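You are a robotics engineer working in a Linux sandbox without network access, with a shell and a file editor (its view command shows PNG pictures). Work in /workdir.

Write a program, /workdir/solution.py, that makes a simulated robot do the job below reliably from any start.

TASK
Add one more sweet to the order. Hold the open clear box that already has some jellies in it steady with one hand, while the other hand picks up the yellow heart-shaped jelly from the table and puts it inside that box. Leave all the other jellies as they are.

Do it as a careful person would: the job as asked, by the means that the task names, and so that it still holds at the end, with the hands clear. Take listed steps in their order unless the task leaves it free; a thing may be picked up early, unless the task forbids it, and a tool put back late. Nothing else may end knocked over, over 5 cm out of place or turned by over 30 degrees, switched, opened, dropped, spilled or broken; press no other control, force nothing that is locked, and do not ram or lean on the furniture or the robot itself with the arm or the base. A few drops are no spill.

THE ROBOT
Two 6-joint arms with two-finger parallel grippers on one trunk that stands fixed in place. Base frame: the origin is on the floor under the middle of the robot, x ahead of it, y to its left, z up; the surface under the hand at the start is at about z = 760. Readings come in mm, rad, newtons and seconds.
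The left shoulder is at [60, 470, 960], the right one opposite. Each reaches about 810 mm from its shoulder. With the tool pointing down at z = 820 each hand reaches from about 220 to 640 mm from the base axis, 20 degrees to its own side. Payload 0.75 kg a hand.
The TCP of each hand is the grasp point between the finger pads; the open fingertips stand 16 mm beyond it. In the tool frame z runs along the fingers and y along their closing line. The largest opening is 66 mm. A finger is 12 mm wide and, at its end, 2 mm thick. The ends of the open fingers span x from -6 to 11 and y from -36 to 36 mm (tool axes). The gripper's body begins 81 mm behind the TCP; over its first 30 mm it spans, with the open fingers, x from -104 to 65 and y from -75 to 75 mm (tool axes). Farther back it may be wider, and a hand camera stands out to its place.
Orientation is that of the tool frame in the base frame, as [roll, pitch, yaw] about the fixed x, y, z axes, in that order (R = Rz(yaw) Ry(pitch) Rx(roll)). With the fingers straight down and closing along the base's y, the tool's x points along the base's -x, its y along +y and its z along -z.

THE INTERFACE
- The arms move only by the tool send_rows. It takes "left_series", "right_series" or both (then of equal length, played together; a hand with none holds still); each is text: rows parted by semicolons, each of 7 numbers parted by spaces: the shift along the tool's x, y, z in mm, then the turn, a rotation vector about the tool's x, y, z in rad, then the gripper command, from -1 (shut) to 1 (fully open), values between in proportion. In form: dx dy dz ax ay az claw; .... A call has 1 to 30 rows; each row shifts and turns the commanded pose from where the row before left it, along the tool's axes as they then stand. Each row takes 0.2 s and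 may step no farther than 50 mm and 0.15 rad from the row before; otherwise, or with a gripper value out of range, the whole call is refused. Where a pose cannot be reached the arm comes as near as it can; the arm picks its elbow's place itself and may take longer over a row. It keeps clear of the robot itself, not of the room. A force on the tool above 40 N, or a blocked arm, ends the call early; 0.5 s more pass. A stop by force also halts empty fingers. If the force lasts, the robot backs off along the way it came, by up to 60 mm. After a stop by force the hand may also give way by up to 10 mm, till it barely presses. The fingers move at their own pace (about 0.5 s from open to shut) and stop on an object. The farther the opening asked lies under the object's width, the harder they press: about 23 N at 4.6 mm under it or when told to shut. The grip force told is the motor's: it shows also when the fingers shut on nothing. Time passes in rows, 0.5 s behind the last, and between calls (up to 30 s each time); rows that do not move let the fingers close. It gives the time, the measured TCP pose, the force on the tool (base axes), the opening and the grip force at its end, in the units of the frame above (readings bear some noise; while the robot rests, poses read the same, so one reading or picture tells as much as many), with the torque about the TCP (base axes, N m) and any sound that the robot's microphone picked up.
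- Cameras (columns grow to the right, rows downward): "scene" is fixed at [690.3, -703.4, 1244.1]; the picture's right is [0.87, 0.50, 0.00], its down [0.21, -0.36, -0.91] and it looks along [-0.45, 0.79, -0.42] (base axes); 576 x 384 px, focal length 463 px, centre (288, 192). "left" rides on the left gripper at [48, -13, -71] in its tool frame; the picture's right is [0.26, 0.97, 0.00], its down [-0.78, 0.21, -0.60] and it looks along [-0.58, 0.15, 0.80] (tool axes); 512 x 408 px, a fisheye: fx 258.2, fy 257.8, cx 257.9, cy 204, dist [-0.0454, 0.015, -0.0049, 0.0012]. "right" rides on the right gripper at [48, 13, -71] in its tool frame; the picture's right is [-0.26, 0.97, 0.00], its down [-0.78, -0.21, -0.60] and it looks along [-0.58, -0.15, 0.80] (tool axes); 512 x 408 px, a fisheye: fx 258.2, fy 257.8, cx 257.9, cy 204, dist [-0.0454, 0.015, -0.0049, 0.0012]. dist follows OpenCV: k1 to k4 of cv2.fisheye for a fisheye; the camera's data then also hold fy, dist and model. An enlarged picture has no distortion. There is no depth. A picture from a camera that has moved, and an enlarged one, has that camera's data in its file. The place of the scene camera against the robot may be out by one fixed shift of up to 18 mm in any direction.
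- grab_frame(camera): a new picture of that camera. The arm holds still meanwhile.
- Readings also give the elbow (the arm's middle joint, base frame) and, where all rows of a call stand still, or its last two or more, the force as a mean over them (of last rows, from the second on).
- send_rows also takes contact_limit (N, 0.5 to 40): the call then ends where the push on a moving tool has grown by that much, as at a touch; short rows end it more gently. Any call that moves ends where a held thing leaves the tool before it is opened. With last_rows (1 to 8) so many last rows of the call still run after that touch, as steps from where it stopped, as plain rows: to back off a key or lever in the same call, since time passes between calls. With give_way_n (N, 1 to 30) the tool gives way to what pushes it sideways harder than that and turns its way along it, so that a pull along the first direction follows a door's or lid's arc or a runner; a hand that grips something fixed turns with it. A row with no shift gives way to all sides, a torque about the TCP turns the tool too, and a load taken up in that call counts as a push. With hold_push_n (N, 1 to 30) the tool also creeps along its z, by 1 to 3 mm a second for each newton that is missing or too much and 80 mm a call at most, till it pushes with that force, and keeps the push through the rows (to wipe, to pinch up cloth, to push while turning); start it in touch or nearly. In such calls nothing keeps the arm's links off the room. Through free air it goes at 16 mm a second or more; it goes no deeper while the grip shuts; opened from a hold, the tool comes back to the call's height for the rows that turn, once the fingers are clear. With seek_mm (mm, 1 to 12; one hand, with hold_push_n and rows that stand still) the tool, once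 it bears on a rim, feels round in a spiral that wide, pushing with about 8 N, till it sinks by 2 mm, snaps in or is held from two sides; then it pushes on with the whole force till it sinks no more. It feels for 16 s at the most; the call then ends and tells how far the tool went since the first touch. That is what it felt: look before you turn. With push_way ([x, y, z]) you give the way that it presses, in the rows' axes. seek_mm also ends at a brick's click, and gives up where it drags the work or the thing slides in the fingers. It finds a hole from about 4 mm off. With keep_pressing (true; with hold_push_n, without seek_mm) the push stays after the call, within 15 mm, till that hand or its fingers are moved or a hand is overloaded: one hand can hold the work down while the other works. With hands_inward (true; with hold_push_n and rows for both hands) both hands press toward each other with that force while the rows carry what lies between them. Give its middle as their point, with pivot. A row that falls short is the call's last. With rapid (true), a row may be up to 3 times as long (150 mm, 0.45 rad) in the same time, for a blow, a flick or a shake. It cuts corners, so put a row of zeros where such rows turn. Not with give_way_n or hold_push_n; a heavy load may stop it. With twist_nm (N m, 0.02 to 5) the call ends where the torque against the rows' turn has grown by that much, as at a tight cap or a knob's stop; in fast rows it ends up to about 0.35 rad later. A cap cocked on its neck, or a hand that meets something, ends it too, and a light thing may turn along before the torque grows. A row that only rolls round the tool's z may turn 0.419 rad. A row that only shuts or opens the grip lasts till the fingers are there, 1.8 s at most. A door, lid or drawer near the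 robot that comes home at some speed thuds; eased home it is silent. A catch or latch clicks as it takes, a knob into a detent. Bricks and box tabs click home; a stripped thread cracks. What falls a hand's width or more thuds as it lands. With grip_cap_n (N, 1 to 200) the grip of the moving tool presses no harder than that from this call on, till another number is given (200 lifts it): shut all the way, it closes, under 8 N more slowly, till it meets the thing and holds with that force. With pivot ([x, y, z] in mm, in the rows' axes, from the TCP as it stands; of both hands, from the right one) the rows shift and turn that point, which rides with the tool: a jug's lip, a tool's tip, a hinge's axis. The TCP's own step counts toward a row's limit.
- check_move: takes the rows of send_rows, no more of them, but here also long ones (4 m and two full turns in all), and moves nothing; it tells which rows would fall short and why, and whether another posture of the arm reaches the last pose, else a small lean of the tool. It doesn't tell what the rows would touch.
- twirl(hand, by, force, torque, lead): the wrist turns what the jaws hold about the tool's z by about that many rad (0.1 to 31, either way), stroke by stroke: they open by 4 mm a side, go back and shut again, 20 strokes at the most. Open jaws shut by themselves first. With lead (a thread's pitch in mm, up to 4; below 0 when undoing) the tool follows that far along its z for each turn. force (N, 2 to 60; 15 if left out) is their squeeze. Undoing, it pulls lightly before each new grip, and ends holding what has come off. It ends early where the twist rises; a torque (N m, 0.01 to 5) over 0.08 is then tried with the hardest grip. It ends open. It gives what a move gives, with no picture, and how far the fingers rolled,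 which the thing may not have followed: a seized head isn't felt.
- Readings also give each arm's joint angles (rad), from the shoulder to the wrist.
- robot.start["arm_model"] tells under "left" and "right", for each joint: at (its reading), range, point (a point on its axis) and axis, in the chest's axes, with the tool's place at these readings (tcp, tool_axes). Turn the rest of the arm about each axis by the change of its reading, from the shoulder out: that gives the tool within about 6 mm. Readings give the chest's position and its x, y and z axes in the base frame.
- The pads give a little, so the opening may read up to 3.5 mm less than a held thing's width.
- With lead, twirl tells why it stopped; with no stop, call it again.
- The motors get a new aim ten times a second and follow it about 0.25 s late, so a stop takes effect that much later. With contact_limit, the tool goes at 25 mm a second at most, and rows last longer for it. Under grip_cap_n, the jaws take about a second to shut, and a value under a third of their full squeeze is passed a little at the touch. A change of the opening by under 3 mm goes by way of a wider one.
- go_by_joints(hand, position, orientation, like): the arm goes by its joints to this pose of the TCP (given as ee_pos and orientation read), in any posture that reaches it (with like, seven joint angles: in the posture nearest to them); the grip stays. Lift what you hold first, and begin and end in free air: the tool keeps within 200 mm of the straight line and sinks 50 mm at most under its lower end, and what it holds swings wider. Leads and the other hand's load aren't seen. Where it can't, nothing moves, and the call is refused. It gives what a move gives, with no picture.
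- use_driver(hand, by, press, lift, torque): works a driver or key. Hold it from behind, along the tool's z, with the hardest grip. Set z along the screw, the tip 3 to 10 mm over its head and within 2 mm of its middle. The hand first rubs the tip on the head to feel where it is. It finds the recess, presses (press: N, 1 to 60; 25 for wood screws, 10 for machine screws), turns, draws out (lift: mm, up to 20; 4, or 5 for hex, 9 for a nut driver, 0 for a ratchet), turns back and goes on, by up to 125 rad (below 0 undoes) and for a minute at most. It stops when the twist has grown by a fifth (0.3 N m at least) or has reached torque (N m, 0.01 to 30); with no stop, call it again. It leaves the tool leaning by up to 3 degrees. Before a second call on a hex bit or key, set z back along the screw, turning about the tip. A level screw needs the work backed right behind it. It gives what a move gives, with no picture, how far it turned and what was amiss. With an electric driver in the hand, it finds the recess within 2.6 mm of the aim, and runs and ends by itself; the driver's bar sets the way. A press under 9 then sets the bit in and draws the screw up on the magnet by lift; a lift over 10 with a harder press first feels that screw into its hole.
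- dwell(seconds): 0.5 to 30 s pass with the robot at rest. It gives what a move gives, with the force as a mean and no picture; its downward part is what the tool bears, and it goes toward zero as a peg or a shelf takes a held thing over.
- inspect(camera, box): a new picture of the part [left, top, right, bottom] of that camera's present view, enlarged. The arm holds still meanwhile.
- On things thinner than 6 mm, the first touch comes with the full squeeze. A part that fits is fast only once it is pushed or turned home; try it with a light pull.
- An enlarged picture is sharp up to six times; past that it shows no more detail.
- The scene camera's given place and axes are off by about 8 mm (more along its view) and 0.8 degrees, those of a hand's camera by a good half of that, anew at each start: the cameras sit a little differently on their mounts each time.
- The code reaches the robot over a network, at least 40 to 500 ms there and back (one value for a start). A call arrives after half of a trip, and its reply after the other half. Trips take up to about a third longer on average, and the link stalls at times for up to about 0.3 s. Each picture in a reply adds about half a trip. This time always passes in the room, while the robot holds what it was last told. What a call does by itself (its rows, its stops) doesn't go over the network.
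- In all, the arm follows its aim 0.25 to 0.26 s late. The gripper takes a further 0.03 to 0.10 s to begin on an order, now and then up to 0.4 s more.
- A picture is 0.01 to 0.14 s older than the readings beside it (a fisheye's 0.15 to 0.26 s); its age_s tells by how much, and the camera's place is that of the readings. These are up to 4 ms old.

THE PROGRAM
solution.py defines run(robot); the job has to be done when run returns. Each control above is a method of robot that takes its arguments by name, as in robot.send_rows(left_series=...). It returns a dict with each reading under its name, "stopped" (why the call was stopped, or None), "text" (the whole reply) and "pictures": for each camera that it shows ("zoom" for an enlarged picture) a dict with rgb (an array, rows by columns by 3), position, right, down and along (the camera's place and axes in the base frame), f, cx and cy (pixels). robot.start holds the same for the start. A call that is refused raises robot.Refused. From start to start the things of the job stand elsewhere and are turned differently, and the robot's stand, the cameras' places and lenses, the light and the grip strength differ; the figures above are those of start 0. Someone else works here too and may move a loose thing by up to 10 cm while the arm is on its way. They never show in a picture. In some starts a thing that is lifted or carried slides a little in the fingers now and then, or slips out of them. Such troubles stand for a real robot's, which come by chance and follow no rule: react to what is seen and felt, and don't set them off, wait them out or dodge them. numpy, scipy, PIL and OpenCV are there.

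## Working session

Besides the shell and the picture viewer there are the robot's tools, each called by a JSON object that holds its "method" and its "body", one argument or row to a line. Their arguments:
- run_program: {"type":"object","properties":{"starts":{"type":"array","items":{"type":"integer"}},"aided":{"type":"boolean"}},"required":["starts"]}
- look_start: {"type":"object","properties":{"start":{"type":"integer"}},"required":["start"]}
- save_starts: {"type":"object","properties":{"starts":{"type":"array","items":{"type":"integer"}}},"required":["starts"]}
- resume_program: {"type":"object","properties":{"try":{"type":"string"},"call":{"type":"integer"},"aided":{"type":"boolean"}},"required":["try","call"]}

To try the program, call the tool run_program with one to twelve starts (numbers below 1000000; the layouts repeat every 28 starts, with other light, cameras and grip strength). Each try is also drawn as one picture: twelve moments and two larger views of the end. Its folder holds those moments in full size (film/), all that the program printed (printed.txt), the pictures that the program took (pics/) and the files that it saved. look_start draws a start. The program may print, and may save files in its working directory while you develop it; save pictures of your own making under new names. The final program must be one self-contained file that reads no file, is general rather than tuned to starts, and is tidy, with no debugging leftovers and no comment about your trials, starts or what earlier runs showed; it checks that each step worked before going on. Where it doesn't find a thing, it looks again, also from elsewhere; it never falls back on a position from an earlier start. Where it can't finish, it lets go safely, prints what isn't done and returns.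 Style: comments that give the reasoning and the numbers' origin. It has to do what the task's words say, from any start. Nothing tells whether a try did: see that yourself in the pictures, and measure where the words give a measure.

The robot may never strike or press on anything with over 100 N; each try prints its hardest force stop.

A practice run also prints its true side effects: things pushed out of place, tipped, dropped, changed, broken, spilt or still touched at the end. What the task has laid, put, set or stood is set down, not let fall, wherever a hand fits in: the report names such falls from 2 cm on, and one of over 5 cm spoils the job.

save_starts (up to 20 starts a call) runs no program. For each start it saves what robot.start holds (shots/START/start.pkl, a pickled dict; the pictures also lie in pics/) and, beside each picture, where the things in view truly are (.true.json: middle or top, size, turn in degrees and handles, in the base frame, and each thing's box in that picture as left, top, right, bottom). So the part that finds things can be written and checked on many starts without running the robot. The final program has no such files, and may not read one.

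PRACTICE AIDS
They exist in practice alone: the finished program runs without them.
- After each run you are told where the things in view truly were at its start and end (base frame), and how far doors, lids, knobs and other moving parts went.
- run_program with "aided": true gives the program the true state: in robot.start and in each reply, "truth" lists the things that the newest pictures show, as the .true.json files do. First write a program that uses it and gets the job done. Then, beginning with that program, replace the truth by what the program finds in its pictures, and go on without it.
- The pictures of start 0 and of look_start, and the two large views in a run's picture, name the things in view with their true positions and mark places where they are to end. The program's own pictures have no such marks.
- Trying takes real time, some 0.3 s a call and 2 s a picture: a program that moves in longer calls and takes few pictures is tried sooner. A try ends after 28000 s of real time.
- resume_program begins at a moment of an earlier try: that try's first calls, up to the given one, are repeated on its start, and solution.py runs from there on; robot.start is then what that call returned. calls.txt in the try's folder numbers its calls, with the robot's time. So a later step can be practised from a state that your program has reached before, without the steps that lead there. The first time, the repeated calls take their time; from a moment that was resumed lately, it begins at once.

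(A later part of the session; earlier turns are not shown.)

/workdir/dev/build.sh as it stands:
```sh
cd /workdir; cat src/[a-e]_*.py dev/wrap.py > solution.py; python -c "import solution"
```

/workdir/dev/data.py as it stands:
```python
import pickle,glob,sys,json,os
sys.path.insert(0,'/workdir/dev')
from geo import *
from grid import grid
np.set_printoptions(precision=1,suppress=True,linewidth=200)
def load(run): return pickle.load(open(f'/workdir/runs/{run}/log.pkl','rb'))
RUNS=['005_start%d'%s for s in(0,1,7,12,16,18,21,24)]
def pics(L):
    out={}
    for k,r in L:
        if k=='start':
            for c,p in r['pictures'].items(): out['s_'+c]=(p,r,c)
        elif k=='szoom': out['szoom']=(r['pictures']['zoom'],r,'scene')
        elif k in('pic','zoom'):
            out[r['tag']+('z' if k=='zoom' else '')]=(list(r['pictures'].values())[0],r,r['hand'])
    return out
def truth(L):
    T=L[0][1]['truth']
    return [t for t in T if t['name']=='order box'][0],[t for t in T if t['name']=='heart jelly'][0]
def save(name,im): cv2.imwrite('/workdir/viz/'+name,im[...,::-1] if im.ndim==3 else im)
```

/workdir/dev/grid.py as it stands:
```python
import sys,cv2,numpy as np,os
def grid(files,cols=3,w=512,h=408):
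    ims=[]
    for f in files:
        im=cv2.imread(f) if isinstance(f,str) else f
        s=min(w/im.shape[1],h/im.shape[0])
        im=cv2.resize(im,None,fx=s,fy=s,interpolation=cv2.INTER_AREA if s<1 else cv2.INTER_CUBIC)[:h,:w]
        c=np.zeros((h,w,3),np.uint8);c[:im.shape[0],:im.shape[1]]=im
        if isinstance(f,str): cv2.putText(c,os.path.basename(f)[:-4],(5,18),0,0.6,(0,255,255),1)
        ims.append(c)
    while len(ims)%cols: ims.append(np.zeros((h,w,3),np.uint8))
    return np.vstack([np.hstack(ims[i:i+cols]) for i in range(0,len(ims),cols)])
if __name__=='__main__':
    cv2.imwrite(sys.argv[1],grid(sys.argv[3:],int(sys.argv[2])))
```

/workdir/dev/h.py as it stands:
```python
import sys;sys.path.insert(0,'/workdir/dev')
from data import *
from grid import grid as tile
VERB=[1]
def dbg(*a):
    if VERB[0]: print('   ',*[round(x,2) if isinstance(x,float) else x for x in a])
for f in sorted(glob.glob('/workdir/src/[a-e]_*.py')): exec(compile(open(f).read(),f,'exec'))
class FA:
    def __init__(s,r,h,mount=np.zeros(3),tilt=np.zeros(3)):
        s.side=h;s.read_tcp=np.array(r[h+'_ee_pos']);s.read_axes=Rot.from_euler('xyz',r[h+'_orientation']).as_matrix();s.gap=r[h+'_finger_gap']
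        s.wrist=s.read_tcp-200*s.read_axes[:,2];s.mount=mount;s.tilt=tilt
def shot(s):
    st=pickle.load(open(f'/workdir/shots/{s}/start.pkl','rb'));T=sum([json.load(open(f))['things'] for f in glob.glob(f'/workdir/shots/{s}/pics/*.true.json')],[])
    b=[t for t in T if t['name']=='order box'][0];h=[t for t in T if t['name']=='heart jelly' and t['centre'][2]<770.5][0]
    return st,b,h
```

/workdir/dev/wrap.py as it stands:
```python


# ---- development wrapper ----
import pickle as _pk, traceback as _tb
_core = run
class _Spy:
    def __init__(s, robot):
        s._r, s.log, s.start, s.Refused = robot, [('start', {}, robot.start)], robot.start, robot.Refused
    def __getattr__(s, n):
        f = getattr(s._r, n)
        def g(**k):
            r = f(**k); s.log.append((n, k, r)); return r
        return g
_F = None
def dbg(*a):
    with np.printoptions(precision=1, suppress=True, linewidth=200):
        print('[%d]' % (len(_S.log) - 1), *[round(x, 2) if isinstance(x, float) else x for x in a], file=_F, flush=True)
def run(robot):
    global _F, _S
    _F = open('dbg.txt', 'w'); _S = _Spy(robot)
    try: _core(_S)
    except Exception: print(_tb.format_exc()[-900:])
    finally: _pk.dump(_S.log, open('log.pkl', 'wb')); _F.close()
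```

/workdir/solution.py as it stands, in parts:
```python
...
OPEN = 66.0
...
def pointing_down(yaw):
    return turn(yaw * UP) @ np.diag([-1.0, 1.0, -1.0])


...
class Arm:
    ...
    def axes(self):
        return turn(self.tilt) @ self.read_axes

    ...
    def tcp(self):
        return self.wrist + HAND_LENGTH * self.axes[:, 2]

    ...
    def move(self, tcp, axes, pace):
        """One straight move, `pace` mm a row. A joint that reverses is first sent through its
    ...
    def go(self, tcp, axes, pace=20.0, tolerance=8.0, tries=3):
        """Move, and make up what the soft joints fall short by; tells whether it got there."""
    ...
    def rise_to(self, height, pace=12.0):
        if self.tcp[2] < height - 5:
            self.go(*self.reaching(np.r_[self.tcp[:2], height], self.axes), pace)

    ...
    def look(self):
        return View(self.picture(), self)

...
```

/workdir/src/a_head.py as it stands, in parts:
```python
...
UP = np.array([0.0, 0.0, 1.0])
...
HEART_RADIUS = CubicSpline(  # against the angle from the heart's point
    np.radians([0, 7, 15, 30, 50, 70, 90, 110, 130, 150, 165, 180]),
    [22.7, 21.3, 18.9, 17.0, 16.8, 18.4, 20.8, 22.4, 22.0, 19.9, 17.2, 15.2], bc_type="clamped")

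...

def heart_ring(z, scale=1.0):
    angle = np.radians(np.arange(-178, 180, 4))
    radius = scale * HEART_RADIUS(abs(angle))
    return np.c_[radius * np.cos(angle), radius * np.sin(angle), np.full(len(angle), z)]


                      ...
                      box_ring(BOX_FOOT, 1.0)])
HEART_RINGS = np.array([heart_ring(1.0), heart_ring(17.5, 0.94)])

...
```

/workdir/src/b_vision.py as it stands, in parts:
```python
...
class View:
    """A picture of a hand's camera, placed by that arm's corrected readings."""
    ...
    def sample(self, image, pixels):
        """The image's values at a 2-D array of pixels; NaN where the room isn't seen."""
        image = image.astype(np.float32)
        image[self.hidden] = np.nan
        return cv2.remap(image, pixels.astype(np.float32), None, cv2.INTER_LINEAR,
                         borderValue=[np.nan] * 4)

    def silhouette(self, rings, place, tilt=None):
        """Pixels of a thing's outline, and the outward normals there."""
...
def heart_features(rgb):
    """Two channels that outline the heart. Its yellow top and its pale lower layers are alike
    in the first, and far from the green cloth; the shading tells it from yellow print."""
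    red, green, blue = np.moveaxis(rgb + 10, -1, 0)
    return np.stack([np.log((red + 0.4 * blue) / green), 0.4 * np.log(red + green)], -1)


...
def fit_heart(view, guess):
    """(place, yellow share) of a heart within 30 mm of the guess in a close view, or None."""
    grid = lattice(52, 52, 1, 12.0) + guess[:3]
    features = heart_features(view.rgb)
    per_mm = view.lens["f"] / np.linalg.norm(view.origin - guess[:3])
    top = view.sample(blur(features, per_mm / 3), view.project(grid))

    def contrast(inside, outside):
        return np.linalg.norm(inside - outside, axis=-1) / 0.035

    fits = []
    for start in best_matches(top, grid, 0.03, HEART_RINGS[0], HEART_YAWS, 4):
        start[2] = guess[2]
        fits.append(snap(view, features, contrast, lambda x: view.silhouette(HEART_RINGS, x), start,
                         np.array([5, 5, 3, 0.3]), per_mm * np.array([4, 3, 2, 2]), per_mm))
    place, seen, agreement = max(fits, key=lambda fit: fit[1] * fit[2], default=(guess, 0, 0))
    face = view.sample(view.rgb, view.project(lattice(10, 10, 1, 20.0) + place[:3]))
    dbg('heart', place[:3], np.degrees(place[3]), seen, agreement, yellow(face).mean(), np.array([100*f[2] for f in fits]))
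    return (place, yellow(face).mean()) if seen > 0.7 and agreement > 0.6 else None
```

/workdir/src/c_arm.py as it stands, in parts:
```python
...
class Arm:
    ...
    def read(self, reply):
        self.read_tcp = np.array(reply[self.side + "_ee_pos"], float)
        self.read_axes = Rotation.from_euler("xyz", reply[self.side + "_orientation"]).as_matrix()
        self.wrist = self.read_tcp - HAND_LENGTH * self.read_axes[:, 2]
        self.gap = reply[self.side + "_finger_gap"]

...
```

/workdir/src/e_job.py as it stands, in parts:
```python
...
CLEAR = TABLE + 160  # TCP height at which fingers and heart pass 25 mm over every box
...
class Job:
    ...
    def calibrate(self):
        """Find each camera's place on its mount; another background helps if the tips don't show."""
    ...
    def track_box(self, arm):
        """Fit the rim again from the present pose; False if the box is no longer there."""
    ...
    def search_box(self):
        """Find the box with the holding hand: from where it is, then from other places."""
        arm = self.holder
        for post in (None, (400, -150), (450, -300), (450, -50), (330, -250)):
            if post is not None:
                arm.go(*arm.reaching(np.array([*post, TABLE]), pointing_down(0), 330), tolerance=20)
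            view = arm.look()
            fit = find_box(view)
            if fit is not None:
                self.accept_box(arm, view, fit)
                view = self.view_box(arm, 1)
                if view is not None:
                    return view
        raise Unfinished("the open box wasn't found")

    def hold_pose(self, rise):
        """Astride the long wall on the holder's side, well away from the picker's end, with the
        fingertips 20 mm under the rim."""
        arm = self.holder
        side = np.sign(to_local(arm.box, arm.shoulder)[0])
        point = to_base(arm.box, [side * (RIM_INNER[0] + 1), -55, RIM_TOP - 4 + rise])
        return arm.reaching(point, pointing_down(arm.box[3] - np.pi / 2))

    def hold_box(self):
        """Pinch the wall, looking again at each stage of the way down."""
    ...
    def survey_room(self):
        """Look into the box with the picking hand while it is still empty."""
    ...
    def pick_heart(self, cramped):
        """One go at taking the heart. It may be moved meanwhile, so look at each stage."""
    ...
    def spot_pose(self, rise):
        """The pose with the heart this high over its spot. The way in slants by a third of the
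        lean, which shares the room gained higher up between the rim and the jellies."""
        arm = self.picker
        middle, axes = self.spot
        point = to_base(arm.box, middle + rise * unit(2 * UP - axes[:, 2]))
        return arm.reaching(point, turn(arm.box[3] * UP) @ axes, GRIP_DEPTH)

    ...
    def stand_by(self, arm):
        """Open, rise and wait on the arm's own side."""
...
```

```bash
cd /workdir; head -40 runs/008_start3/dbg.txt; grep fingers runs/008_start[01]/dbg.txt | head -20; cat > dev/show.py <<'E'
import sys;sys.path.insert(0,'/workdir/dev')
from data import *
# usage: cols w run:call,call ...
ims=[]
for a in sys.argv[3:]:
    r,cs=a.split(':');L=load(r.replace('_','_start'))
    cs=[i for i,l in enumerate(L) if i and l[2].get('pictures')] if cs=='all' else [int(c) for c in cs.split(',')]
    for c in cs:
        im=list(L[c][2]['pictures'].values())[0]['rgb'].copy();cv2.putText(im,f'{r}:{c}',(5,25),0,.9,(255,255,0),2);ims.append(im)
w=int(sys.argv[2]);save('a.png',grid(ims,int(sys.argv[1]),w,w*408//512))
E
```

```text
[0] mount right [ 1.8 -4.6 -5.5] 0.98
[0] mount left [ 0.1  2.  -0.6] 1.0
[1]  go left [ 340.  235. 1030.] [ 0.8  0.  -2. ] reach 455 66.0
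[2] box [424.2 -52.5 764.1] [55.4  0.1  0.8] 0.84 0.95
[2] box [421.1  -3.6 763.2] [145.3   0.9   0.1] 0.77 0.56
[2] box [485.8 -50.3 753.7] [145.4   0.1  -0.4] 0.77 0.47
[2] box [ 393.4 -406.1  759.3] [-1.8 -1.2  0.6] 0.6 0.15
[2] box [ 397.8 -294.8  761.8] [9.5 2.6 1.7] 0.65 0.12
[2] free [424.2 -52.5 764.1] 0.55 0.95
[3]  go right [ 391.3  -61.4 1067.5] [-0.5  0.4 -1.4] reach 587 66.0
[4] box [427.  -50.5 764.6] [55.1  0.4  0.5] 0.81 0.99
[4] box [371.8 -23.2 763.3] [54.9 -0.3  1.6] 0.68 0.68
[4] box [492.3 -54.  754.7] [145.    0.1  -1.5] 0.87 0.46
[4] box [412.6 -16.5 769.8] [145.   -0.9   1.7] 0.73 0.58
[4] box [375.  -64.6 769. ] [144.8  -0.1   1.7] 0.81 0.49
[4] free [427.  -50.5 764.6] 0.45 1.0
[5]  go right [ 421.7 -154.2  985.6] [ 0.7  0.6 -5.4] reach 531 66.0
[6] box [427. -50. 763.] [55.3  0.5  0.3] 0.35 1.0
[7]  go right [ 422.1 -153.7  914. ] [ 0.8 -1.6  7.5] reach 505 66.0
[8]  go right [ 422.1 -153.7  914. ] [-0.7  1.1 -1.3] reach 504 66.0
[9] box [426.9 -49.8 762.9] [55.4  0.3  0.3] 0.23 0.97
[10]  go right [ 422.2 -153.4  878.9] [-0.1  0.8  0.7] reach 496 66.0
[11] box [427.2 -49.3 762.4] [55.4  0.2  0.2] 0.23 1.0
[12]  go right [ 422.5 -152.9  853.4] [0.1 0.6 0.2] reach 491 66.0
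[13] box [427.5 -49.1 762.1] [55.4  0.1  0.2] 0.23 0.96
[14]  go right [ 422.8 -152.7  851.1] [ 0.1  0.1 -0.5] reach 491 66.0
[15] fingers right 19.5
[16] fingers right 8.1
[17] box [428.2 -48.2 761.5] [55.3  0.6 -0. ] 0.15 1.0
[18] fingers right 66.0
[19]  go right [ 422.2 -153.   920. ] [ 0.2 -1.5 -5.5] reach 508 66.0
[20] box [ 709.4 -186.7  759.8] [ 9.7 -1.1  2.1] 0.44 0.53
[20] box [ 786.9 -222.6  758.5] [92.   1.8 -1.4] 0.56 0.49
[20] box [ 600.4 -340.1  754.2] [ 8.  -2.7 -1.7] 0.97 0.26
[20] box [470.3 -44.8 760.5] [145.2   0.    0.6] 0.24 0.97
[20] box [428.  -52.3 760.2] [55.3  0.1  0.4] 0.24 0.97
[21]  go right [ 400. -150. 1090.] [ 1.  -3.   5.6] reach 571 66.0
[22] box [423.8 -59.5 763.3] [55.1 -0.6  0.8] 0.73 1.0
[22] box [ 405.7 -391.8  763.1] [-13.6   1.    1.4] 0.77 0.15
[22] box [469.5 -47.  761.2] [144.9   0.1   0.6] 0.77 0.49
runs/008_start0/dbg.txt:[14] fingers right 20.2
runs/008_start0/dbg.txt:[15] fingers right 8.9
runs/008_start0/dbg.txt:[17] fingers right 66.0
runs/008_start0/dbg.txt:[33] fingers right 20.1
runs/008_start0/dbg.txt:[34] fingers right 8.0
runs/008_start0/dbg.txt:[36] fingers right 65.9
runs/008_start0/dbg.txt:[52] fingers right 20.2
runs/008_start0/dbg.txt:[53] fingers right 8.0
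runs/008_start0/dbg.txt:[55] fingers right 66.0
runs/008_start0/dbg.txt:[71] fingers right 20.4
runs/008_start0/dbg.txt:[72] fingers right 9.0
runs/008_start0/dbg.txt:[74] fingers right 65.8
runs/008_start1/dbg.txt:[16] fingers right 20.7
runs/008_start1/dbg.txt:[17] fingers right 8.1
runs/008_start1/dbg.txt:[19] fingers right 65.8
runs/008_start1/dbg.txt:[36] fingers right 19.6
runs/008_start1/dbg.txt:[37] fingers right 8.1
runs/008_start1/dbg.txt:[39] fingers right 65.8
runs/008_start1/dbg.txt:[56] fingers right 20.2
runs/008_start1/dbg.txt:[57] fingers right 7.8
```

```bash
cd /workdir; python - <<'E'
s=open('src/e_job.py').read()
s=s.replace('''        arm = self.holder
        return arm.gap < 12 and self.track_box(arm) and np.linalg.norm(arm.tcp - self.hold_pose(0)[0]) < 12
''','''        """The rim keeps the shut fingers about 8 mm apart."""
        return 3 < self.holder.gap < 14
''')
open('src/e_job.py','w').write(s)
E
sh dev/build.sh
```

```text
(no output)
```

{"method": "run_program", "body": {
  "starts": [3,1,0],
  "aided": true
}}

```text
start 3: the program ran to its end; ended at 137 s after 65 calls; force stops 0; side effects: none; picture: runs/009_start3/film.png
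truly, at the start (base frame, mm): order box middle [430.0, -47.0, 808.0], turned 55.0 degrees; heart jelly middle [343.0, 167.0, 769.0]; flower jelly middle [367.0, -66.0, 793.0]; swirl jelly middle [367.0, -66.0, 774.0]; shell jelly middle [451.0, -66.0, 794.0]; star jelly middle [413.0, -96.0, 773.0]; flower jelly middle [406.0, -36.0, 772.0]; daisy jelly middle [435.0, 4.0, 792.0]; rose jelly middle [453.0, -67.0, 773.0]; ring jelly middle [457.0, -130.0, 774.0]; heart jelly middle [435.0, 4.0, 772.0]; barcode sticker middle [540.0, -95.0, 806.0], turned 62.0 degrees; daisy jelly middle [497.0, -98.0, 772.0]; dahlia jelly middle [483.0, -24.0, 773.0]; flower jelly middle [527.0, 129.0, 794.0]; flower jelly middle [528.0, -55.0, 772.0]
truly, at the end (base frame, mm): order box middle [432.0, -44.0, 808.0], turned 55.0 degrees; heart jelly middle [392.0, 39.0, 772.0]; dessert fork middle [425.0, -255.0, 764.0], turned 76.0 degrees; flower jelly middle [369.0, -62.0, 793.0]; star jelly middle [415.0, -92.0, 773.0]; ring jelly middle [459.0, -126.0, 774.0]; swirl jelly middle [369.0, -63.0, 774.0]; shell jelly middle [453.0, -63.0, 794.0]; flower jelly middle [527.0, 129.0, 794.0]; crumpled tissue middle [508.0, -322.0, 772.0]; rose jelly middle [455.0, -64.0, 773.0]; barcode sticker middle [542.0, -91.0, 806.0], turned 62.0 degrees; daisy jelly middle [499.0, -95.0, 772.0]; flower jelly middle [408.0, -32.0, 772.0]; ring jelly middle [527.0, 128.0, 774.0]; order box lid middle [619.0, 124.0, 870.0], turned 118.0 degrees

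start 1: the program ran to its end; ended at 150 s after 64 calls; force stops 0; side effects: none; picture: runs/009_start1/film.png
truly, at the start (base frame, mm): order box middle [480.0, -97.0, 808.0], turned 55.0 degrees; heart jelly middle [382.0, 149.0, 769.0]; flower jelly middle [417.0, -116.0, 793.0]; swirl jelly middle [417.0, -116.0, 774.0]; flower jelly middle [456.0, -86.0, 772.0]; star jelly middle [463.0, -146.0, 773.0]; shell jelly middle [501.0, -116.0, 794.0]; daisy jelly middle [485.0, -46.0, 792.0]; heart jelly middle [485.0, -46.0, 772.0]; rose jelly middle [503.0, -117.0, 773.0]; ring jelly middle [507.0, -180.0, 774.0]; dahlia jelly middle [533.0, -74.0, 773.0]; daisy jelly middle [547.0, -148.0, 772.0]; barcode sticker middle [590.0, -145.0, 806.0], turned 62.0 degrees; dessert fork middle [475.0, -305.0, 764.0], turned 76.0 degrees; flower jelly middle [578.0, -105.0, 772.0]
truly, at the end (base frame, mm): order box middle [476.0, -102.0, 808.0], turned 55.0 degrees; heart jelly middle [434.0, -42.0, 772.0]; flower jelly middle [413.0, -120.0, 793.0]; swirl jelly middle [413.0, -121.0, 774.0]; star jelly middle [459.0, -152.0, 773.0]; shell jelly middle [497.0, -119.0, 794.0]; dessert fork middle [475.0, -305.0, 764.0], turned 76.0 degrees; ring jelly middle [503.0, -187.0, 774.0]; flower jelly middle [453.0, -90.0, 772.0]; rose jelly middle [500.0, -121.0, 773.0]; daisy jelly middle [481.0, -49.0, 792.0]; daisy jelly middle [544.0, -153.0, 772.0]; barcode sticker middle [587.0, -149.0, 806.0], turned 62.0 degrees; heart jelly middle [482.0, -49.0, 772.0]; dahlia jelly middle [530.0, -78.0, 773.0]; crumpled tissue middle [558.0, -372.0, 772.0]

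start 0: the program ran to its end; ended at 217 s after 102 calls; force stops 0; side effects: none; picture: runs/009_start0/film.png
truly, at the start (base frame, mm): order box middle [430.0, -147.0, 808.0], turned 55.0 degrees; heart jelly middle [428.0, 112.0, 769.0]; flower jelly middle [367.0, -166.0, 793.0]; swirl jelly middle [367.0, -166.0, 774.0]; shell jelly middle [451.0, -166.0, 794.0]; daisy jelly middle [435.0, -96.0, 792.0]; flower jelly middle [406.0, -136.0, 772.0]; star jelly middle [413.0, -196.0, 773.0]; heart jelly middle [435.0, -96.0, 772.0]; rose jelly middle [453.0, -167.0, 773.0]; flower jelly middle [527.0, 29.0, 794.0]; ring jelly middle [457.0, -230.0, 774.0]; dahlia jelly middle [483.0, -124.0, 773.0]; barcode sticker middle [540.0, -195.0, 806.0], turned 62.0 degrees; ring jelly middle [527.0, 28.0, 774.0]; daisy jelly middle [497.0, -198.0, 772.0]
truly, at the end (base frame, mm): order box middle [430.0, -144.0, 808.0], turned 55.0 degrees; heart jelly middle [382.0, -101.0, 772.0]; flower jelly middle [367.0, -164.0, 793.0]; swirl jelly middle [367.0, -164.0, 774.0]; shell jelly middle [452.0, -163.0, 794.0]; star jelly middle [414.0, -193.0, 773.0]; flower jelly middle [407.0, -133.0, 772.0]; ring jelly middle [458.0, -227.0, 774.0]; daisy jelly middle [434.0, -93.0, 792.0]; rose jelly middle [453.0, -164.0, 773.0]; barcode sticker middle [541.0, -191.0, 806.0], turned 62.0 degrees; daisy jelly middle [498.0, -195.0, 772.0]; heart jelly middle [435.0, -93.0, 772.0]; dessert fork middle [425.0, -355.0, 764.0], turned 76.0 degrees; dahlia jelly middle [483.0, -121.0, 773.0]; flower jelly middle [528.0, -151.0, 772.0]
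```

```bash
cd /workdir; grep -v -E " box .* 0\.[0-6][0-9]?$" runs/009_start0/dbg.txt | sed -n '14,200p' | cut -c1-150
```

```text
[9]  go right [ 423.5 -261.2  881. ] [-0.3  0.5  0.3] reach 435 66.0
[10] box [ 436.6 -157.7  764.2] [50.9 -2.  -0.7] 0.22 1.0
[11]  go right [ 423.8 -260.7  855.2] [-0.7 -0.4 -0.2] reach 430 66.0
[12] box [ 437.3 -157.3  763.5] [50.8 -2.  -0.6] 0.21 1.0
[13]  go right [ 424.4 -260.3  852.5] [-0.9  0.1 -0.1] reach 430 66.0
[14] fingers right 20.2
[15] fingers right 8.8
[18]  go left [ 394.5  -74.9 1036.5] [-1.6 -0.4 -2.5] reach 586 66.0
[19] box [ 453.3 -122.8  764.4] [60.6  3.9 -5.5] 0.88 0.81
[19] free [ 453.3 -122.8  764.4] 0.29 1.0
[19] plan [16.  70.  30.5] [ 1.6 16.7 89.1] 3.66 [-23.3 -19.2   5.5] [15.3 19.2 22. ]
[20]  go left [ 400.  150. 1020.] [ 1.9 -0.8 -0.9] reach 534 66.0
[22] heart [456.2 139.6 761.5] 12.92 1.0 0.88 0.98 [87.8 31.1 33.3 24.4]
[24]  go left [485.5 118.4 991. ] [-2.3  1.2  0.9] reach 586 66.0
[26]  go left [456.2 139.6 991.5] [ 1.4 -1.5 -3. ] reach 567 66.0
[27] grip 1 -122.08 -2.21
[27] grip 2 -32.08 8.0
[27] grip 3 57.92 -1.96
[28]  go left [456.1 136.6 924.5] [ 0.7 -1.3  5.4] reach 545 66.0
[29] heart [452.6 131.8 760.5] 14.01 1.0 0.78 1.0 [77.8 30.  36.7 27.8]
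[30]  go left [452.6 128.8 843.5] [-0.7  0.2  0.7] reach 525 66.0
[31] heart [449.7 130.  759.8] 13.8 1.0 0.82 1.0 [82.2 31.1 28.9 33.3]
[32]  go left [449.7 127.  807.8] [ 0.  -0.6  0.2] reach 523 66.0
[33] heart [448.8 129.2 759.6] 14.3 1.0 0.7 0.95 [70.  35.6 34.4 32.2]
[34]  go left [448.8 126.2 782.6] [ 0.3 -0.7  1.6] reach 520 66.0
[35] heart [447.9 128.7 760.4] 13.61 1.0 0.49 0.94 [48.9 24.4 38.9 28.9]
[36] fingers left 66.0
[37]  go left [449.7 125.1 920. ] [-2.5  1.9 -8.6] reach 542 66.0
[38]  go left [449.7 125.1 920. ] [ 0.  -0.4  0.1] reach 543 66.0
[40]  go left [ 400.  150. 1020.] [2.4 1.6 1.7] reach 535 66.0
[42] heart [456.7 139.7 761.1] 12.76 1.0 0.77 0.98 [76.7 27.8 27.8 17.6]
[44]  go left [485.9 118.6 990.7] [-1.5 -0.8  2. ] reach 587 66.0
[46]  go left [456.7 139.7 991.1] [ 0.4 -1.  -4.1] reach 565 66.0
[47] grip 1 -122.24 -2.27
[47] grip 2 -32.24 8.0
[47] grip 3 57.76 -1.95
[48]  go left [456.6 136.7 924.1] [ 0.4 -0.3  7.5] reach 545 66.0
[49] heart [452.8 132.1 760.9] 13.76 1.0 0.76 1.0 [75.6 33.3 33.3 27.8]
[50]  go left [452.7 129.  843.9] [ 1.2 -0.1  0.5] reach 527 66.0
[51] heart [449.9 129.9 759.5] 13.8 1.0 0.79 1.0 [78.9 34.4 32.2 38.9]
[52]  go left [449.8 126.9 807.5] [-0.2 -0.2 -1. ] reach 522 66.0
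[53] heart [448.7 129.6 759.8] 15.04 1.0 0.74 0.95 [74.4 38.9 35.6 22.2]
[54]  go left [448.7 126.6 782.8] [-0.1 -0.2  1.2] reach 518 66.0
[55] heart [448.1 128.8 760.4] 13.76 1.0 0.48 0.94 [47.8 30.  41.1 27.8]
[56] fingers left 66.0
[57]  go left [448.7 126.2 920. ] [-1.8  1.  -9.4] reach 541 66.0
[58]  go left [448.7 126.2 920. ] [1.7 0.3 0.7] reach 543 66.0
[60]  go left [ 400.  150. 1020.] [-1.   1.2  1.9] reach 533 66.0
[62] heart [456.7 140.2 760.3] 12.83 1.0 0.81 0.98 [81.1 27.8 32.2 21.1]
[64]  go left [486.2 118.9 989.9] [-0.8  0.   2.7] reach 586 66.0
[66]  go left [456.7 140.2 990.3] [ 2.1 -0.5 -2.5] reach 566 66.0
[67] grip 1 -122.17 0.15
[67] grip 2 -32.17 8.0
[67] grip 3 57.83 -0.82
[68]  go left [455.3 142.9 923.3] [ 0.1 -0.3  3.1] reach 538 66.0
[69] heart [454.9 132.3 761.4] 13.56 1.0 0.92 1.0 [92.2 37.8 32.2 28.9]
[70]  go left [453.5 134.9 844.4] [-0.3 -0.3  2.7] reach 523 66.0
[71] heart [451.2 130.7 760.8] 14.19 1.0 0.86 0.99 [85.6 44.4 35.6 23.3]
[72]  go left [449.7 133.3 808.8] [ 0.7 -0.4 -0.5] reach 518 66.0
[73] heart [449.1 129.8 760.6] 14.09 1.0 0.62 0.98 [62.2 48.9 31.1 40. ]
[74]  go left [447.7 132.4 783.6] [-2.6  0.1 -0.5] reach 515 66.0
[75]  go left [447.7 132.4 783.6] [-0.4 -0.6 -0.6] reach 515 66.0
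[76] heart [448.2 130.  761.6] 14.36 1.0 0.74 0.97 [74.4 47.8 43.3 30. ]
[76] grip off [ 0.3 -0.9 -1.6]
[77] fingers left 26.5
[77] plan [16.  70.  28.4] [ 1.6 16.6 89.1] 3.52 [-22.7 -19.3   3.9] [15.7 19.3 20.4]
[78]  go left [447.4 132.2 920. ] [-1.2  1.4 -4.8] reach 536 26.0
[79]  go left [386.5 -64.3 938.5] [1.5 1.5 6. ] reach 587 26.0
[80] box [ 454.1 -121.3  765.3] [61.3  2.7 -4.9] 0.42 0.73
[81]  go left [389.5 -65.9 904.7] [ 0.1 -2.   1.1] reach 589 26.0
[82] box [ 455.2 -121.8  764.7] [61.8  2.8 -4.7] 0.32 0.82
[83]  go left [393.8 -69.6 859.4] [ 0.7 -0.9 -1.5] reach 589 26.0
[84] box [ 455.7 -122.1  763.9] [61.8  2.8 -4.6] 0.18 1.0
[85]  go left [396.7 -71.5 828.8] [-0.5  1.7  0.3] reach 587 26.0
[86] box [ 456.  -122.3  763.5] [61.8  2.9 -4.5] 0.06 1.0
[86] NO TRACK
[87]  go left [397.9 -72.3 813.8] [ 0.1 -0.1 -0.3] reach 587 25.9
[88]  go left [398.7 -72.8 803.9] [-0.  -1.5  2.1] reach 587 25.9
[89] release at [14.6 69.2 30.6]
[90] fingers left 45.8
[92]  go left [395.5 -70.6 843.7] [ 0.1  1.4 -8. ] reach 588 45.8
[93]  go left [395.5 -70.6 843.7] [ 0.1  1.4 -1.2] reach 587 45.8
[94]  go left [387.7 -64.8 938. ] [-0.2 -0.4  2.2] reach 586 45.8
[95]  go left [ 414.5  -46.  1041.5] [-0.6  1.2 -2.1] reach 586 65.8
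[96] box [ 460.1 -114.6  763.8] [61.1  4.6 -6.2] 0.86 0.85
[96] free [ 460.1 -114.6  763.8] 0.24 0.99
[96] new area 1696
[99]  go left [ 340.  235. 1030.] [ 0.4 -1.4  6.4] reach 455 65.8
[100] fingers right 45.8
[101]  go right [ 425.9 -258.6  920. ] [-3.5 -3.2 -5.1] reach 447 45.8
[102]  go right [ 340. -235. 1030.] [ 1.2 -2.   2.5] reach 455 65.8
```

View /workdir/runs/009_start0/film.png

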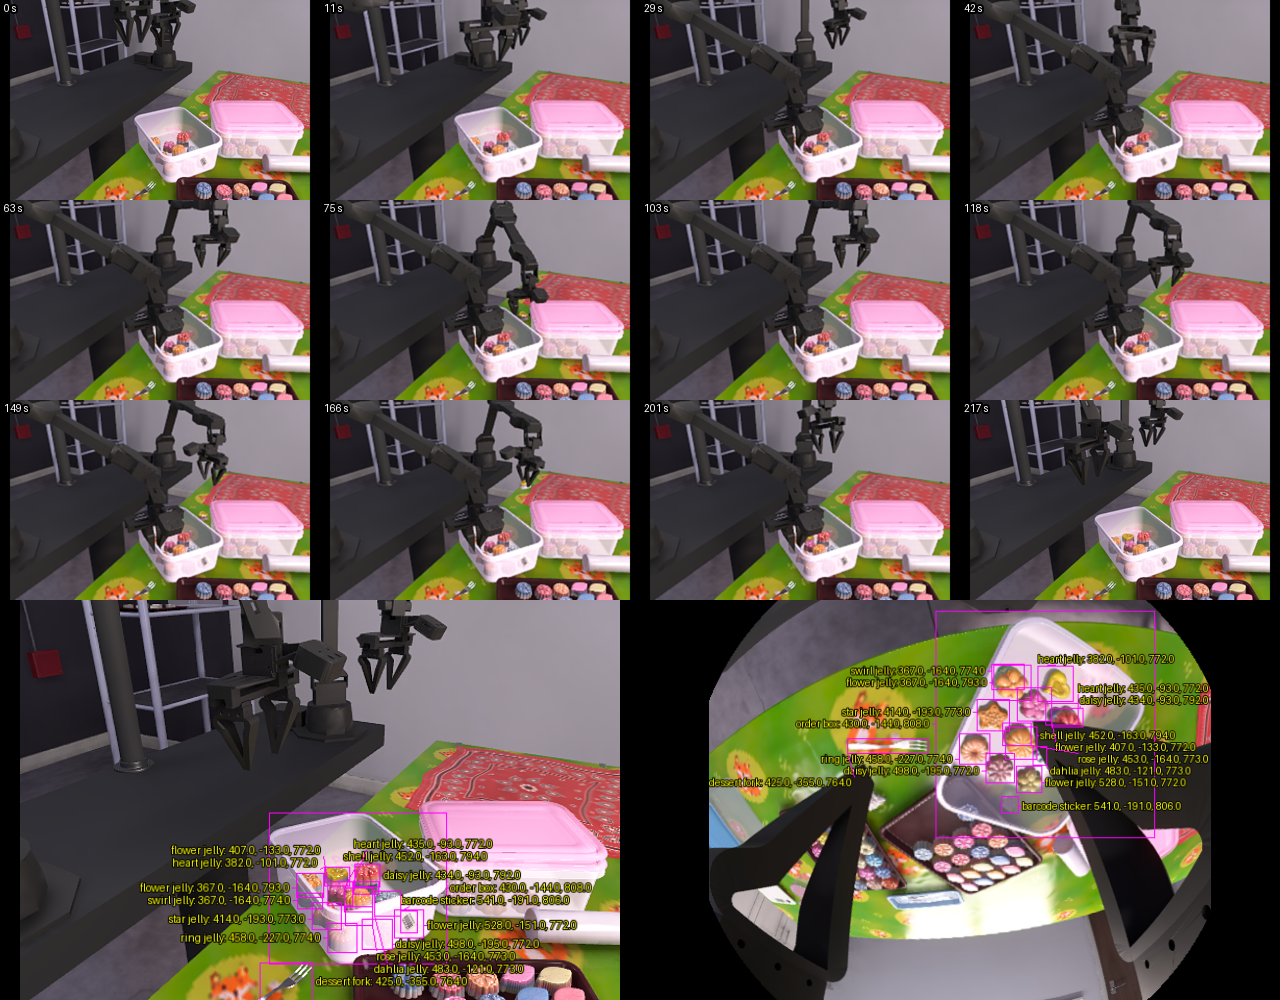

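```bash
cd /workdir; grep -E "fingers left|release|plan|grip off|heart" runs/009_start[13]/dbg.txt | cut -c10-150; python dev/show.py 4 440 009_0:19,35,76,80,84,86,89,91
```

```text
start1/dbg.txt:[21] plan [22.  72.  22.6] [-3.7 12.7 88.7] 4.59 [-23.3 -19.2   5.5] [15.3 19.2 22. ]
start1/dbg.txt:[24] heart [387.9 160.5 757.9] 127.21 1.0 0.86 0.96 [85.6 36.7 37.8 32.2]
start1/dbg.txt:[30] heart [386.8 156.8 763.3] 126.92 1.0 0.93 1.0 [93.3 35.6 42.2 30. ]
start1/dbg.txt:[32] heart [388.5 154.1 762.2] 127.3 1.0 0.92 0.99 [92.2 35.6 40.  28.9]
start1/dbg.txt:[34] heart [389.3 152.8 761.8] 126.96 1.0 0.93 0.98 [93.3 44.4 42.2 24.4]
start1/dbg.txt:[36] heart [389.6 151.8 761.9] 127.7 1.0 0.84 0.98 [84.4 38.9 46.7 28.9]
start1/dbg.txt:[36] grip off [-1.3  1.   0.6]
start1/dbg.txt:[37] fingers left 26.9
start1/dbg.txt:[37] plan [22.  70.  23.7] [-3.5 13.2 88.7] 5.94 [-24.7 -19.1   6. ] [14.  19.1 22.7]
start1/dbg.txt:[50] release at [21.6 70.3 22.8]
start1/dbg.txt:[51] fingers left 45.6
start3/dbg.txt:[22] plan [34.  78.  17.6] [-8.  0. 90.] 6.49 [-23.3 -19.2   5.5] [15.3 19.2 22. ]
start3/dbg.txt:[25] heart [346.1 174.9 757.9] 222.86 1.0 0.93 0.98 [93.3 38.9 34.4 10. ]
start3/dbg.txt:[31] heart [343.3 173.1 761. ] 221.5 1.0 0.91 0.99 [91.1 37.8 36.7 21.1]
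start3/dbg.txt:[33] heart [341.8 169.9 760.1] 220.71 1.0 0.94 0.97 [94.4 43.3 34.4 23.3]
start3/dbg.txt:[35] heart [341.8 169.3 759.2] 220.95 1.0 0.68 0.97 [67.8 36.7 18.9 25.6]
start3/dbg.txt:[37] heart [341.5 168.4 759.8] 220.54 1.0 0.73 0.96 [73.3 37.8 22.2 43.3]
start3/dbg.txt:[37] grip off [ 0.5 -1.7 -1. ]
start3/dbg.txt:[38] fingers left 27.0
start3/dbg.txt:[38] plan [34.  78.  16.6] [-8.  0. 90.] 6.4 [-22.8 -19.2   4.4] [15.8 19.2 21. ]
start3/dbg.txt:[52] release at [35.2 79.2 15.3]
start3/dbg.txt:[53] fingers left 46.2
```

View /workdir/viz/a.png

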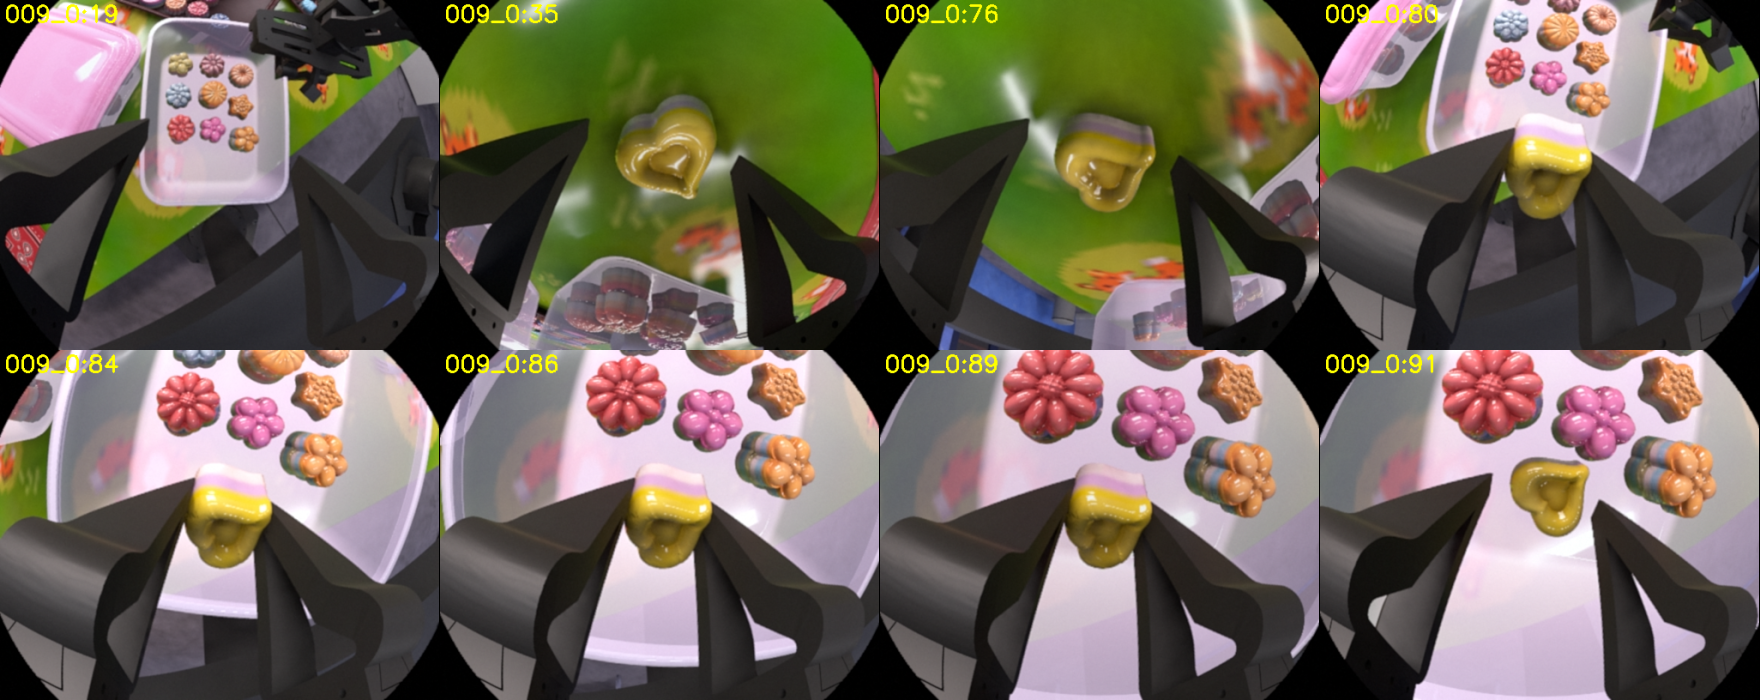

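```bash
cd /workdir; cat >> dev/h.py <<'E'
import re
def nums(t): return np.array([float(x) for x in re.findall(r'-?\d+\.?\d*',t)])
class Try:
    "views of an earlier try, with the mount and tilt that it had then"
    def __init__(s,name):
        name=name if 'start' in name else name.replace('_','_start');s.name=name;s.L=load(name)
        s.D=[(int(l[1:l.index(']')]),l[l.index(']')+1:].strip()) for l in open(f'/workdir/runs/{name}/dbg.txt') if l[0]=='[']
        s.mount={t.split()[1]:nums(t)[:3] for c,t in s.D if t.startswith('mount')}
    def lines(s,k): return [(c,nums(t)) for c,t in s.D if t.startswith(k)]
    def boxfit(s,call):
        h=s.L[call][1]['camera'];F=[(c,n[7],n) for c,n in s.lines('box') if c<=call and s.L[c][1].get('camera')==h and n[7]>.55 and n[6]>.15]
        if not F: return None,np.zeros(3)
        n=max(F,key=lambda f:f[:2])[2];return np.r_[n[:3],np.radians(n[3])],np.radians([*n[4:6],0])
    def view(s,call):
        n,k,r=s.L[call];h=k['camera'];rd=[l[2] for l in s.L[:call] if h+'_ee_pos' in l[2]][-1]
        s.arm=FA(rd,h,s.mount[h],s.boxfit(call)[1]);return View(list(r['pictures'].values())[0],s.arm)
def overlay(v,Q,z=3,size=None):
    im=cv2.resize(v.lens['rgb'],None,fx=z,fy=z,interpolation=cv2.INTER_CUBIC);Q=(Q+.5)*z-.5
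    for q in Q:cv2.circle(im,tuple((q*8).astype(int)),12,(255,0,0),-1,cv2.LINE_AA,3)
    return im if size is None else cv2.getRectSubPix(im,(size,size),tuple(Q.mean(0).round()))
E
cat > /tmp/t6.py <<'E'
exec(open('/workdir/dev/h.py').read())
ims=[]
for r,cs in(('009_0',(33,35,73,76)),('009_3',(35,37)),('009_1',(34,36))):
    T=Try(r)
    for c,n in T.lines('heart'):
        if c in cs:
            v=T.view(c);ims.append(overlay(v,v.silhouette(HEART_RINGS,np.r_[n[:3],np.radians(n[3])])[0],3,420))
save('a.png',tile(ims,4,420,420))
E
python /tmp/t6.py
```

```text
(no output)
```

View /workdir/viz/a.png

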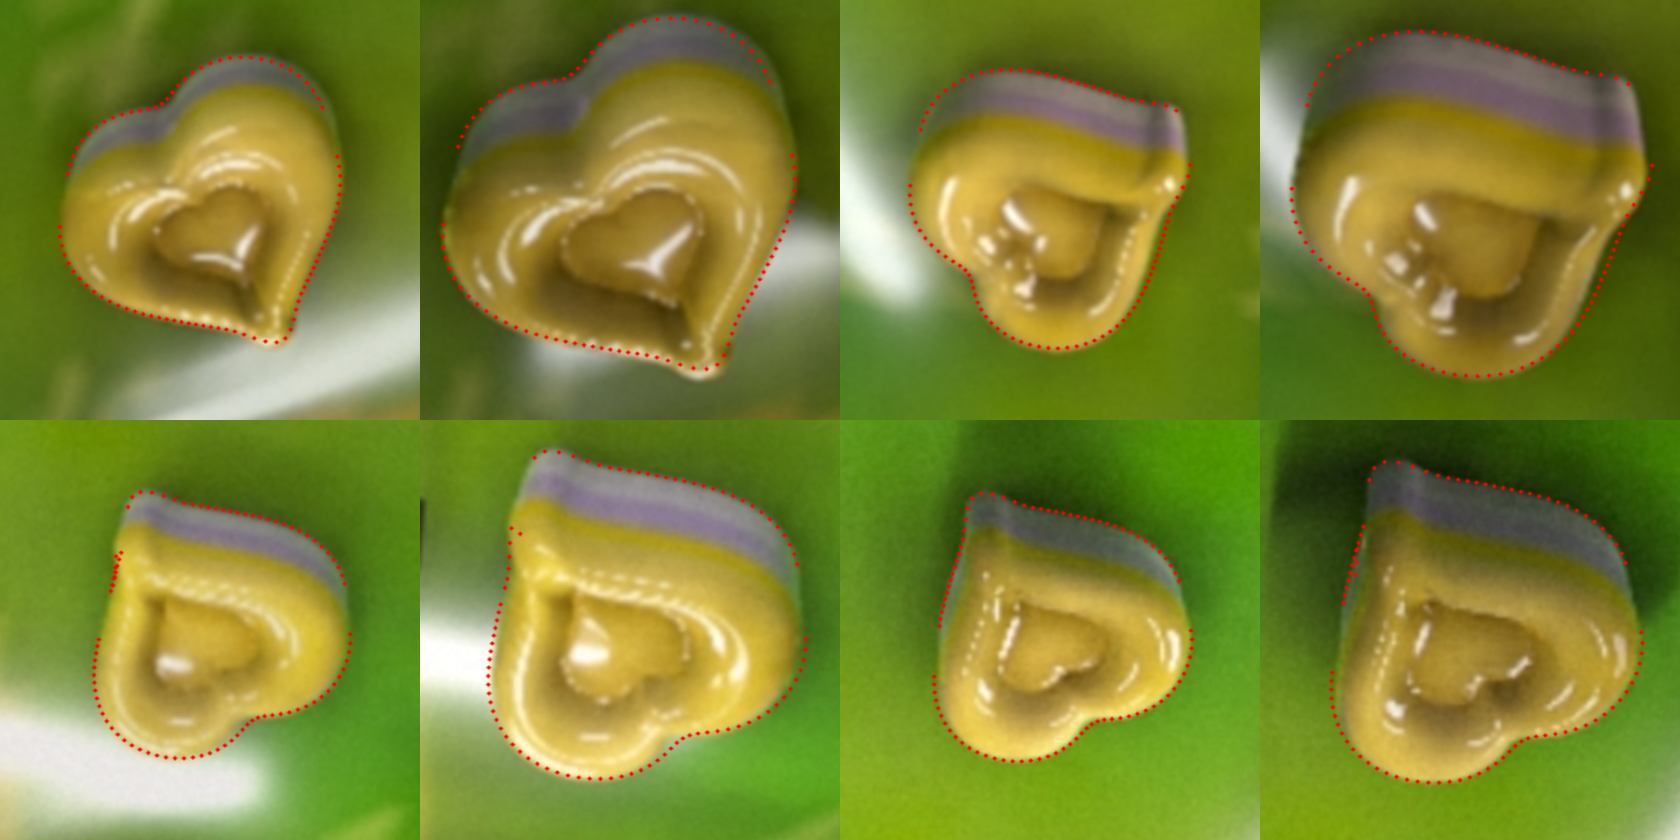

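```bash
cd /workdir; cat > /tmp/t7.py <<'E'
exec(open('/workdir/dev/h.py').read())
from scipy.sparse import lil_matrix
np.set_printoptions(precision=3)
O=[]
for r in('009_0','009_3','009_1'):
    T=Try(r)
    for c,n in T.lines('heart'):
        v=T.view(c);x=np.r_[n[:3],np.radians(n[3])];ppm=v.lens['f']/np.linalg.norm(v.origin-x[:3])
        if ppm>1.5 and not(r=='009_0' and 40<c<65):O.append([v,x,ppm,heart_features(v.rgb)])
AN=np.radians([0,7,15,30,50,70,90,110,130,150,165,180]);A=np.radians(np.arange(-178,180,4))
def rings(s):
    r=CubicSpline(AN,s[4:],bc_type='clamped')(abs(A))
    return np.array([np.c_[(r-k)*np.cos(A),(r-k)*np.sin(A),np.full(90,z)] for z,k in((1,0),s[:2],s[2:4])])
s0=np.r_[15,1,20,2.5,HEART_RADIUS(AN)];s=s0.copy();m=len(s)
for it in range(3):
    E=[]
    for v,x,ppm,F in O:
        q,n=v.silhouette(rings(s),x);st=np.arange(-1.5*ppm-1,1.5*ppm+1.1,.25);pr=v.sample(F,q[:,None]+st[:,None]*n[:,None])
        g=np.nan_to_num(np.linalg.norm(pr[:,:-8]-pr[:,8:],axis=-1));E.append((q+st[4:-4][g.argmax(1),None]*n,n))
    def f(y):
        R=rings(y[:m]);return np.concatenate([((o[0].silhouette(R,y[m+4*i:m+4*i+4])[0]-e)*n).sum(1)/o[2] for i,(o,(e,n)) in enumerate(zip(O,E))]+[[(y[9:14]-s0[9:14]).sum()*20,(y[0]-14)*.3,(y[2]-20)*.3]])
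    y=np.r_[s,np.concatenate([o[1] for o in O])];S=lil_matrix((90*len(O)+3,len(y)));S[:,:m]=1
    for i in range(len(O)):S[90*i:90*i+90,m+4*i:m+4*i+4]=1
    r=least_squares(f,y,loss='soft_l1',f_scale=.2,jac_sparsity=S,x_scale='jac',max_nfev=40);s=r.x[:m]
    for i,o in enumerate(O):o[1]=r.x[m+4*i:m+4*i+4]
    print(s,np.median(abs(r.fun)))
print((abs(r.fun[:-3]).reshape(-1,90)<.5).mean(1));print(np.array([o[1][2] for o in O]).round(1))
E
python /tmp/t7.py
```

```text
[15.46   1.231 20.079  2.504 22.186 20.989 18.492 16.492 16.289 17.882 20.63  22.51  22.257 20.22  17.628 15.471] 0.13136209854502934
[15.359  1.265 19.863  2.566 20.834 19.889 17.511 15.534 15.369 16.954 20.016 22.549 22.834 21.147 18.654 16.352] 0.1252576136441801
[15.231  1.264 19.8    2.58  20.904 19.975 17.582 15.572 15.398 16.962 19.973 22.537 22.855 21.173 18.687 16.406] 0.1282759698388001
[1.    0.944 0.922 0.667 0.978 0.856 0.978 0.978 0.911 0.856 0.944 0.956 0.989 0.978 0.989]
[767.4 763.8 762.5 762.2 764.5 762.4 762.4 764.1 763.1 761.7 760.8 765.6 765.5 763.4 762.7]
```

```bash
cd /workdir; python - <<'E'
s=open('src/a_head.py').read()
s=s.replace("[22.7, 21.3, 18.9, 17.0, 16.8, 18.4, 20.8, 22.4, 22.0, 19.9, 17.2, 15.2]","[22.6, 21.3, 18.8, 16.8, 16.6, 18.1, 20.8, 22.5, 22.1, 19.9, 17.3, 15.2]")
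s=s.replace("def heart_ring(z, scale=1.0):","def heart_ring(z, inset):").replace("scale * HEART_RADIUS(abs(angle))","HEART_RADIUS(abs(angle)) - inset")
s=s.replace("[heart_ring(1.0), heart_ring(17.5, 0.94)]","[heart_ring(1.0, 0.0), heart_ring(15.3, 1.25), heart_ring(19.9, 2.55)]")
open('src/a_head.py','w').write(s)
s=open('src/b_vision.py').read()
s=s.replace("per_mm * np.array([4, 3, 2, 2]), per_mm))","per_mm * np.array([4, 3, 2, 2]), 1.3 * per_mm))")
open('src/b_vision.py','w').write(s)
s=open('src/e_job.py').read()
s=s.replace("= 15, 8 ","= 15, 5 ")
open('src/e_job.py','w').write(s)
E
cat > /tmp/exp.py <<'E'
def touch(arm,tag,ref):
    p,R=arm.tcp,arm.axes;o=[]
    for i in range(14):
        z=arm.tcp[2];arm.move(np.r_[p[:2],z-2],R,5)
        tips=arm.tcp+np.array([[x,y*arm.gap/2,16] for x in(-2.5,7.5) for y in(-1,1)])@arm.axes.T
        o.append(tips[:,2].min()-ref)
        if len(o)>3 and o[-4]-o[-1]<1.5:break
    dbg('TOUCH',tag,np.array(o))
def run(robot):
    j=Job(robot);j.calibrate();j.stand_by(j.picker);j.hold_box();j.survey_room();arm=j.picker
    j.spot=[np.array([10,62,12.]),pointing_down(np.pi/2)];arm.opening=20
    for rise in (135,100,55,25,10):
        arm.go(*j.spot_pose(rise),pace=10,tolerance=3)
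        if rise>50:j.track_box(arm)
    touch(arm,'box',arm.box[2]);arm.look();arm.rise_to(CLEAR);arm.opening=OPEN
    sf=arm.set_fingers;H=[];global fit_heart;fh=fit_heart
    def fit_heart(v,g):
        r=fh(v,g);H.append(r);return r
    def f(o,**k):
        if o==0:
            touch(arm,'heart',H[-1][0][2]);fit_heart(arm.look(),H[-1][0]);dbg('tcp',arm.tcp)
            arm.go(arm.tcp+7*UP,arm.axes,5,2)
            for cap in(2,3,4,5,6): sf(0,grip_cap_n=cap);sf(45)
        else: sf(o,**k)
    arm.set_fingers=f
    j.pick_heart(False);j.stand_by(arm);j.stand_by(j.holder)
E
cat src/[a-e]_*.py /tmp/exp.py dev/wrap.py > solution.py
```

```text
(no output)
```

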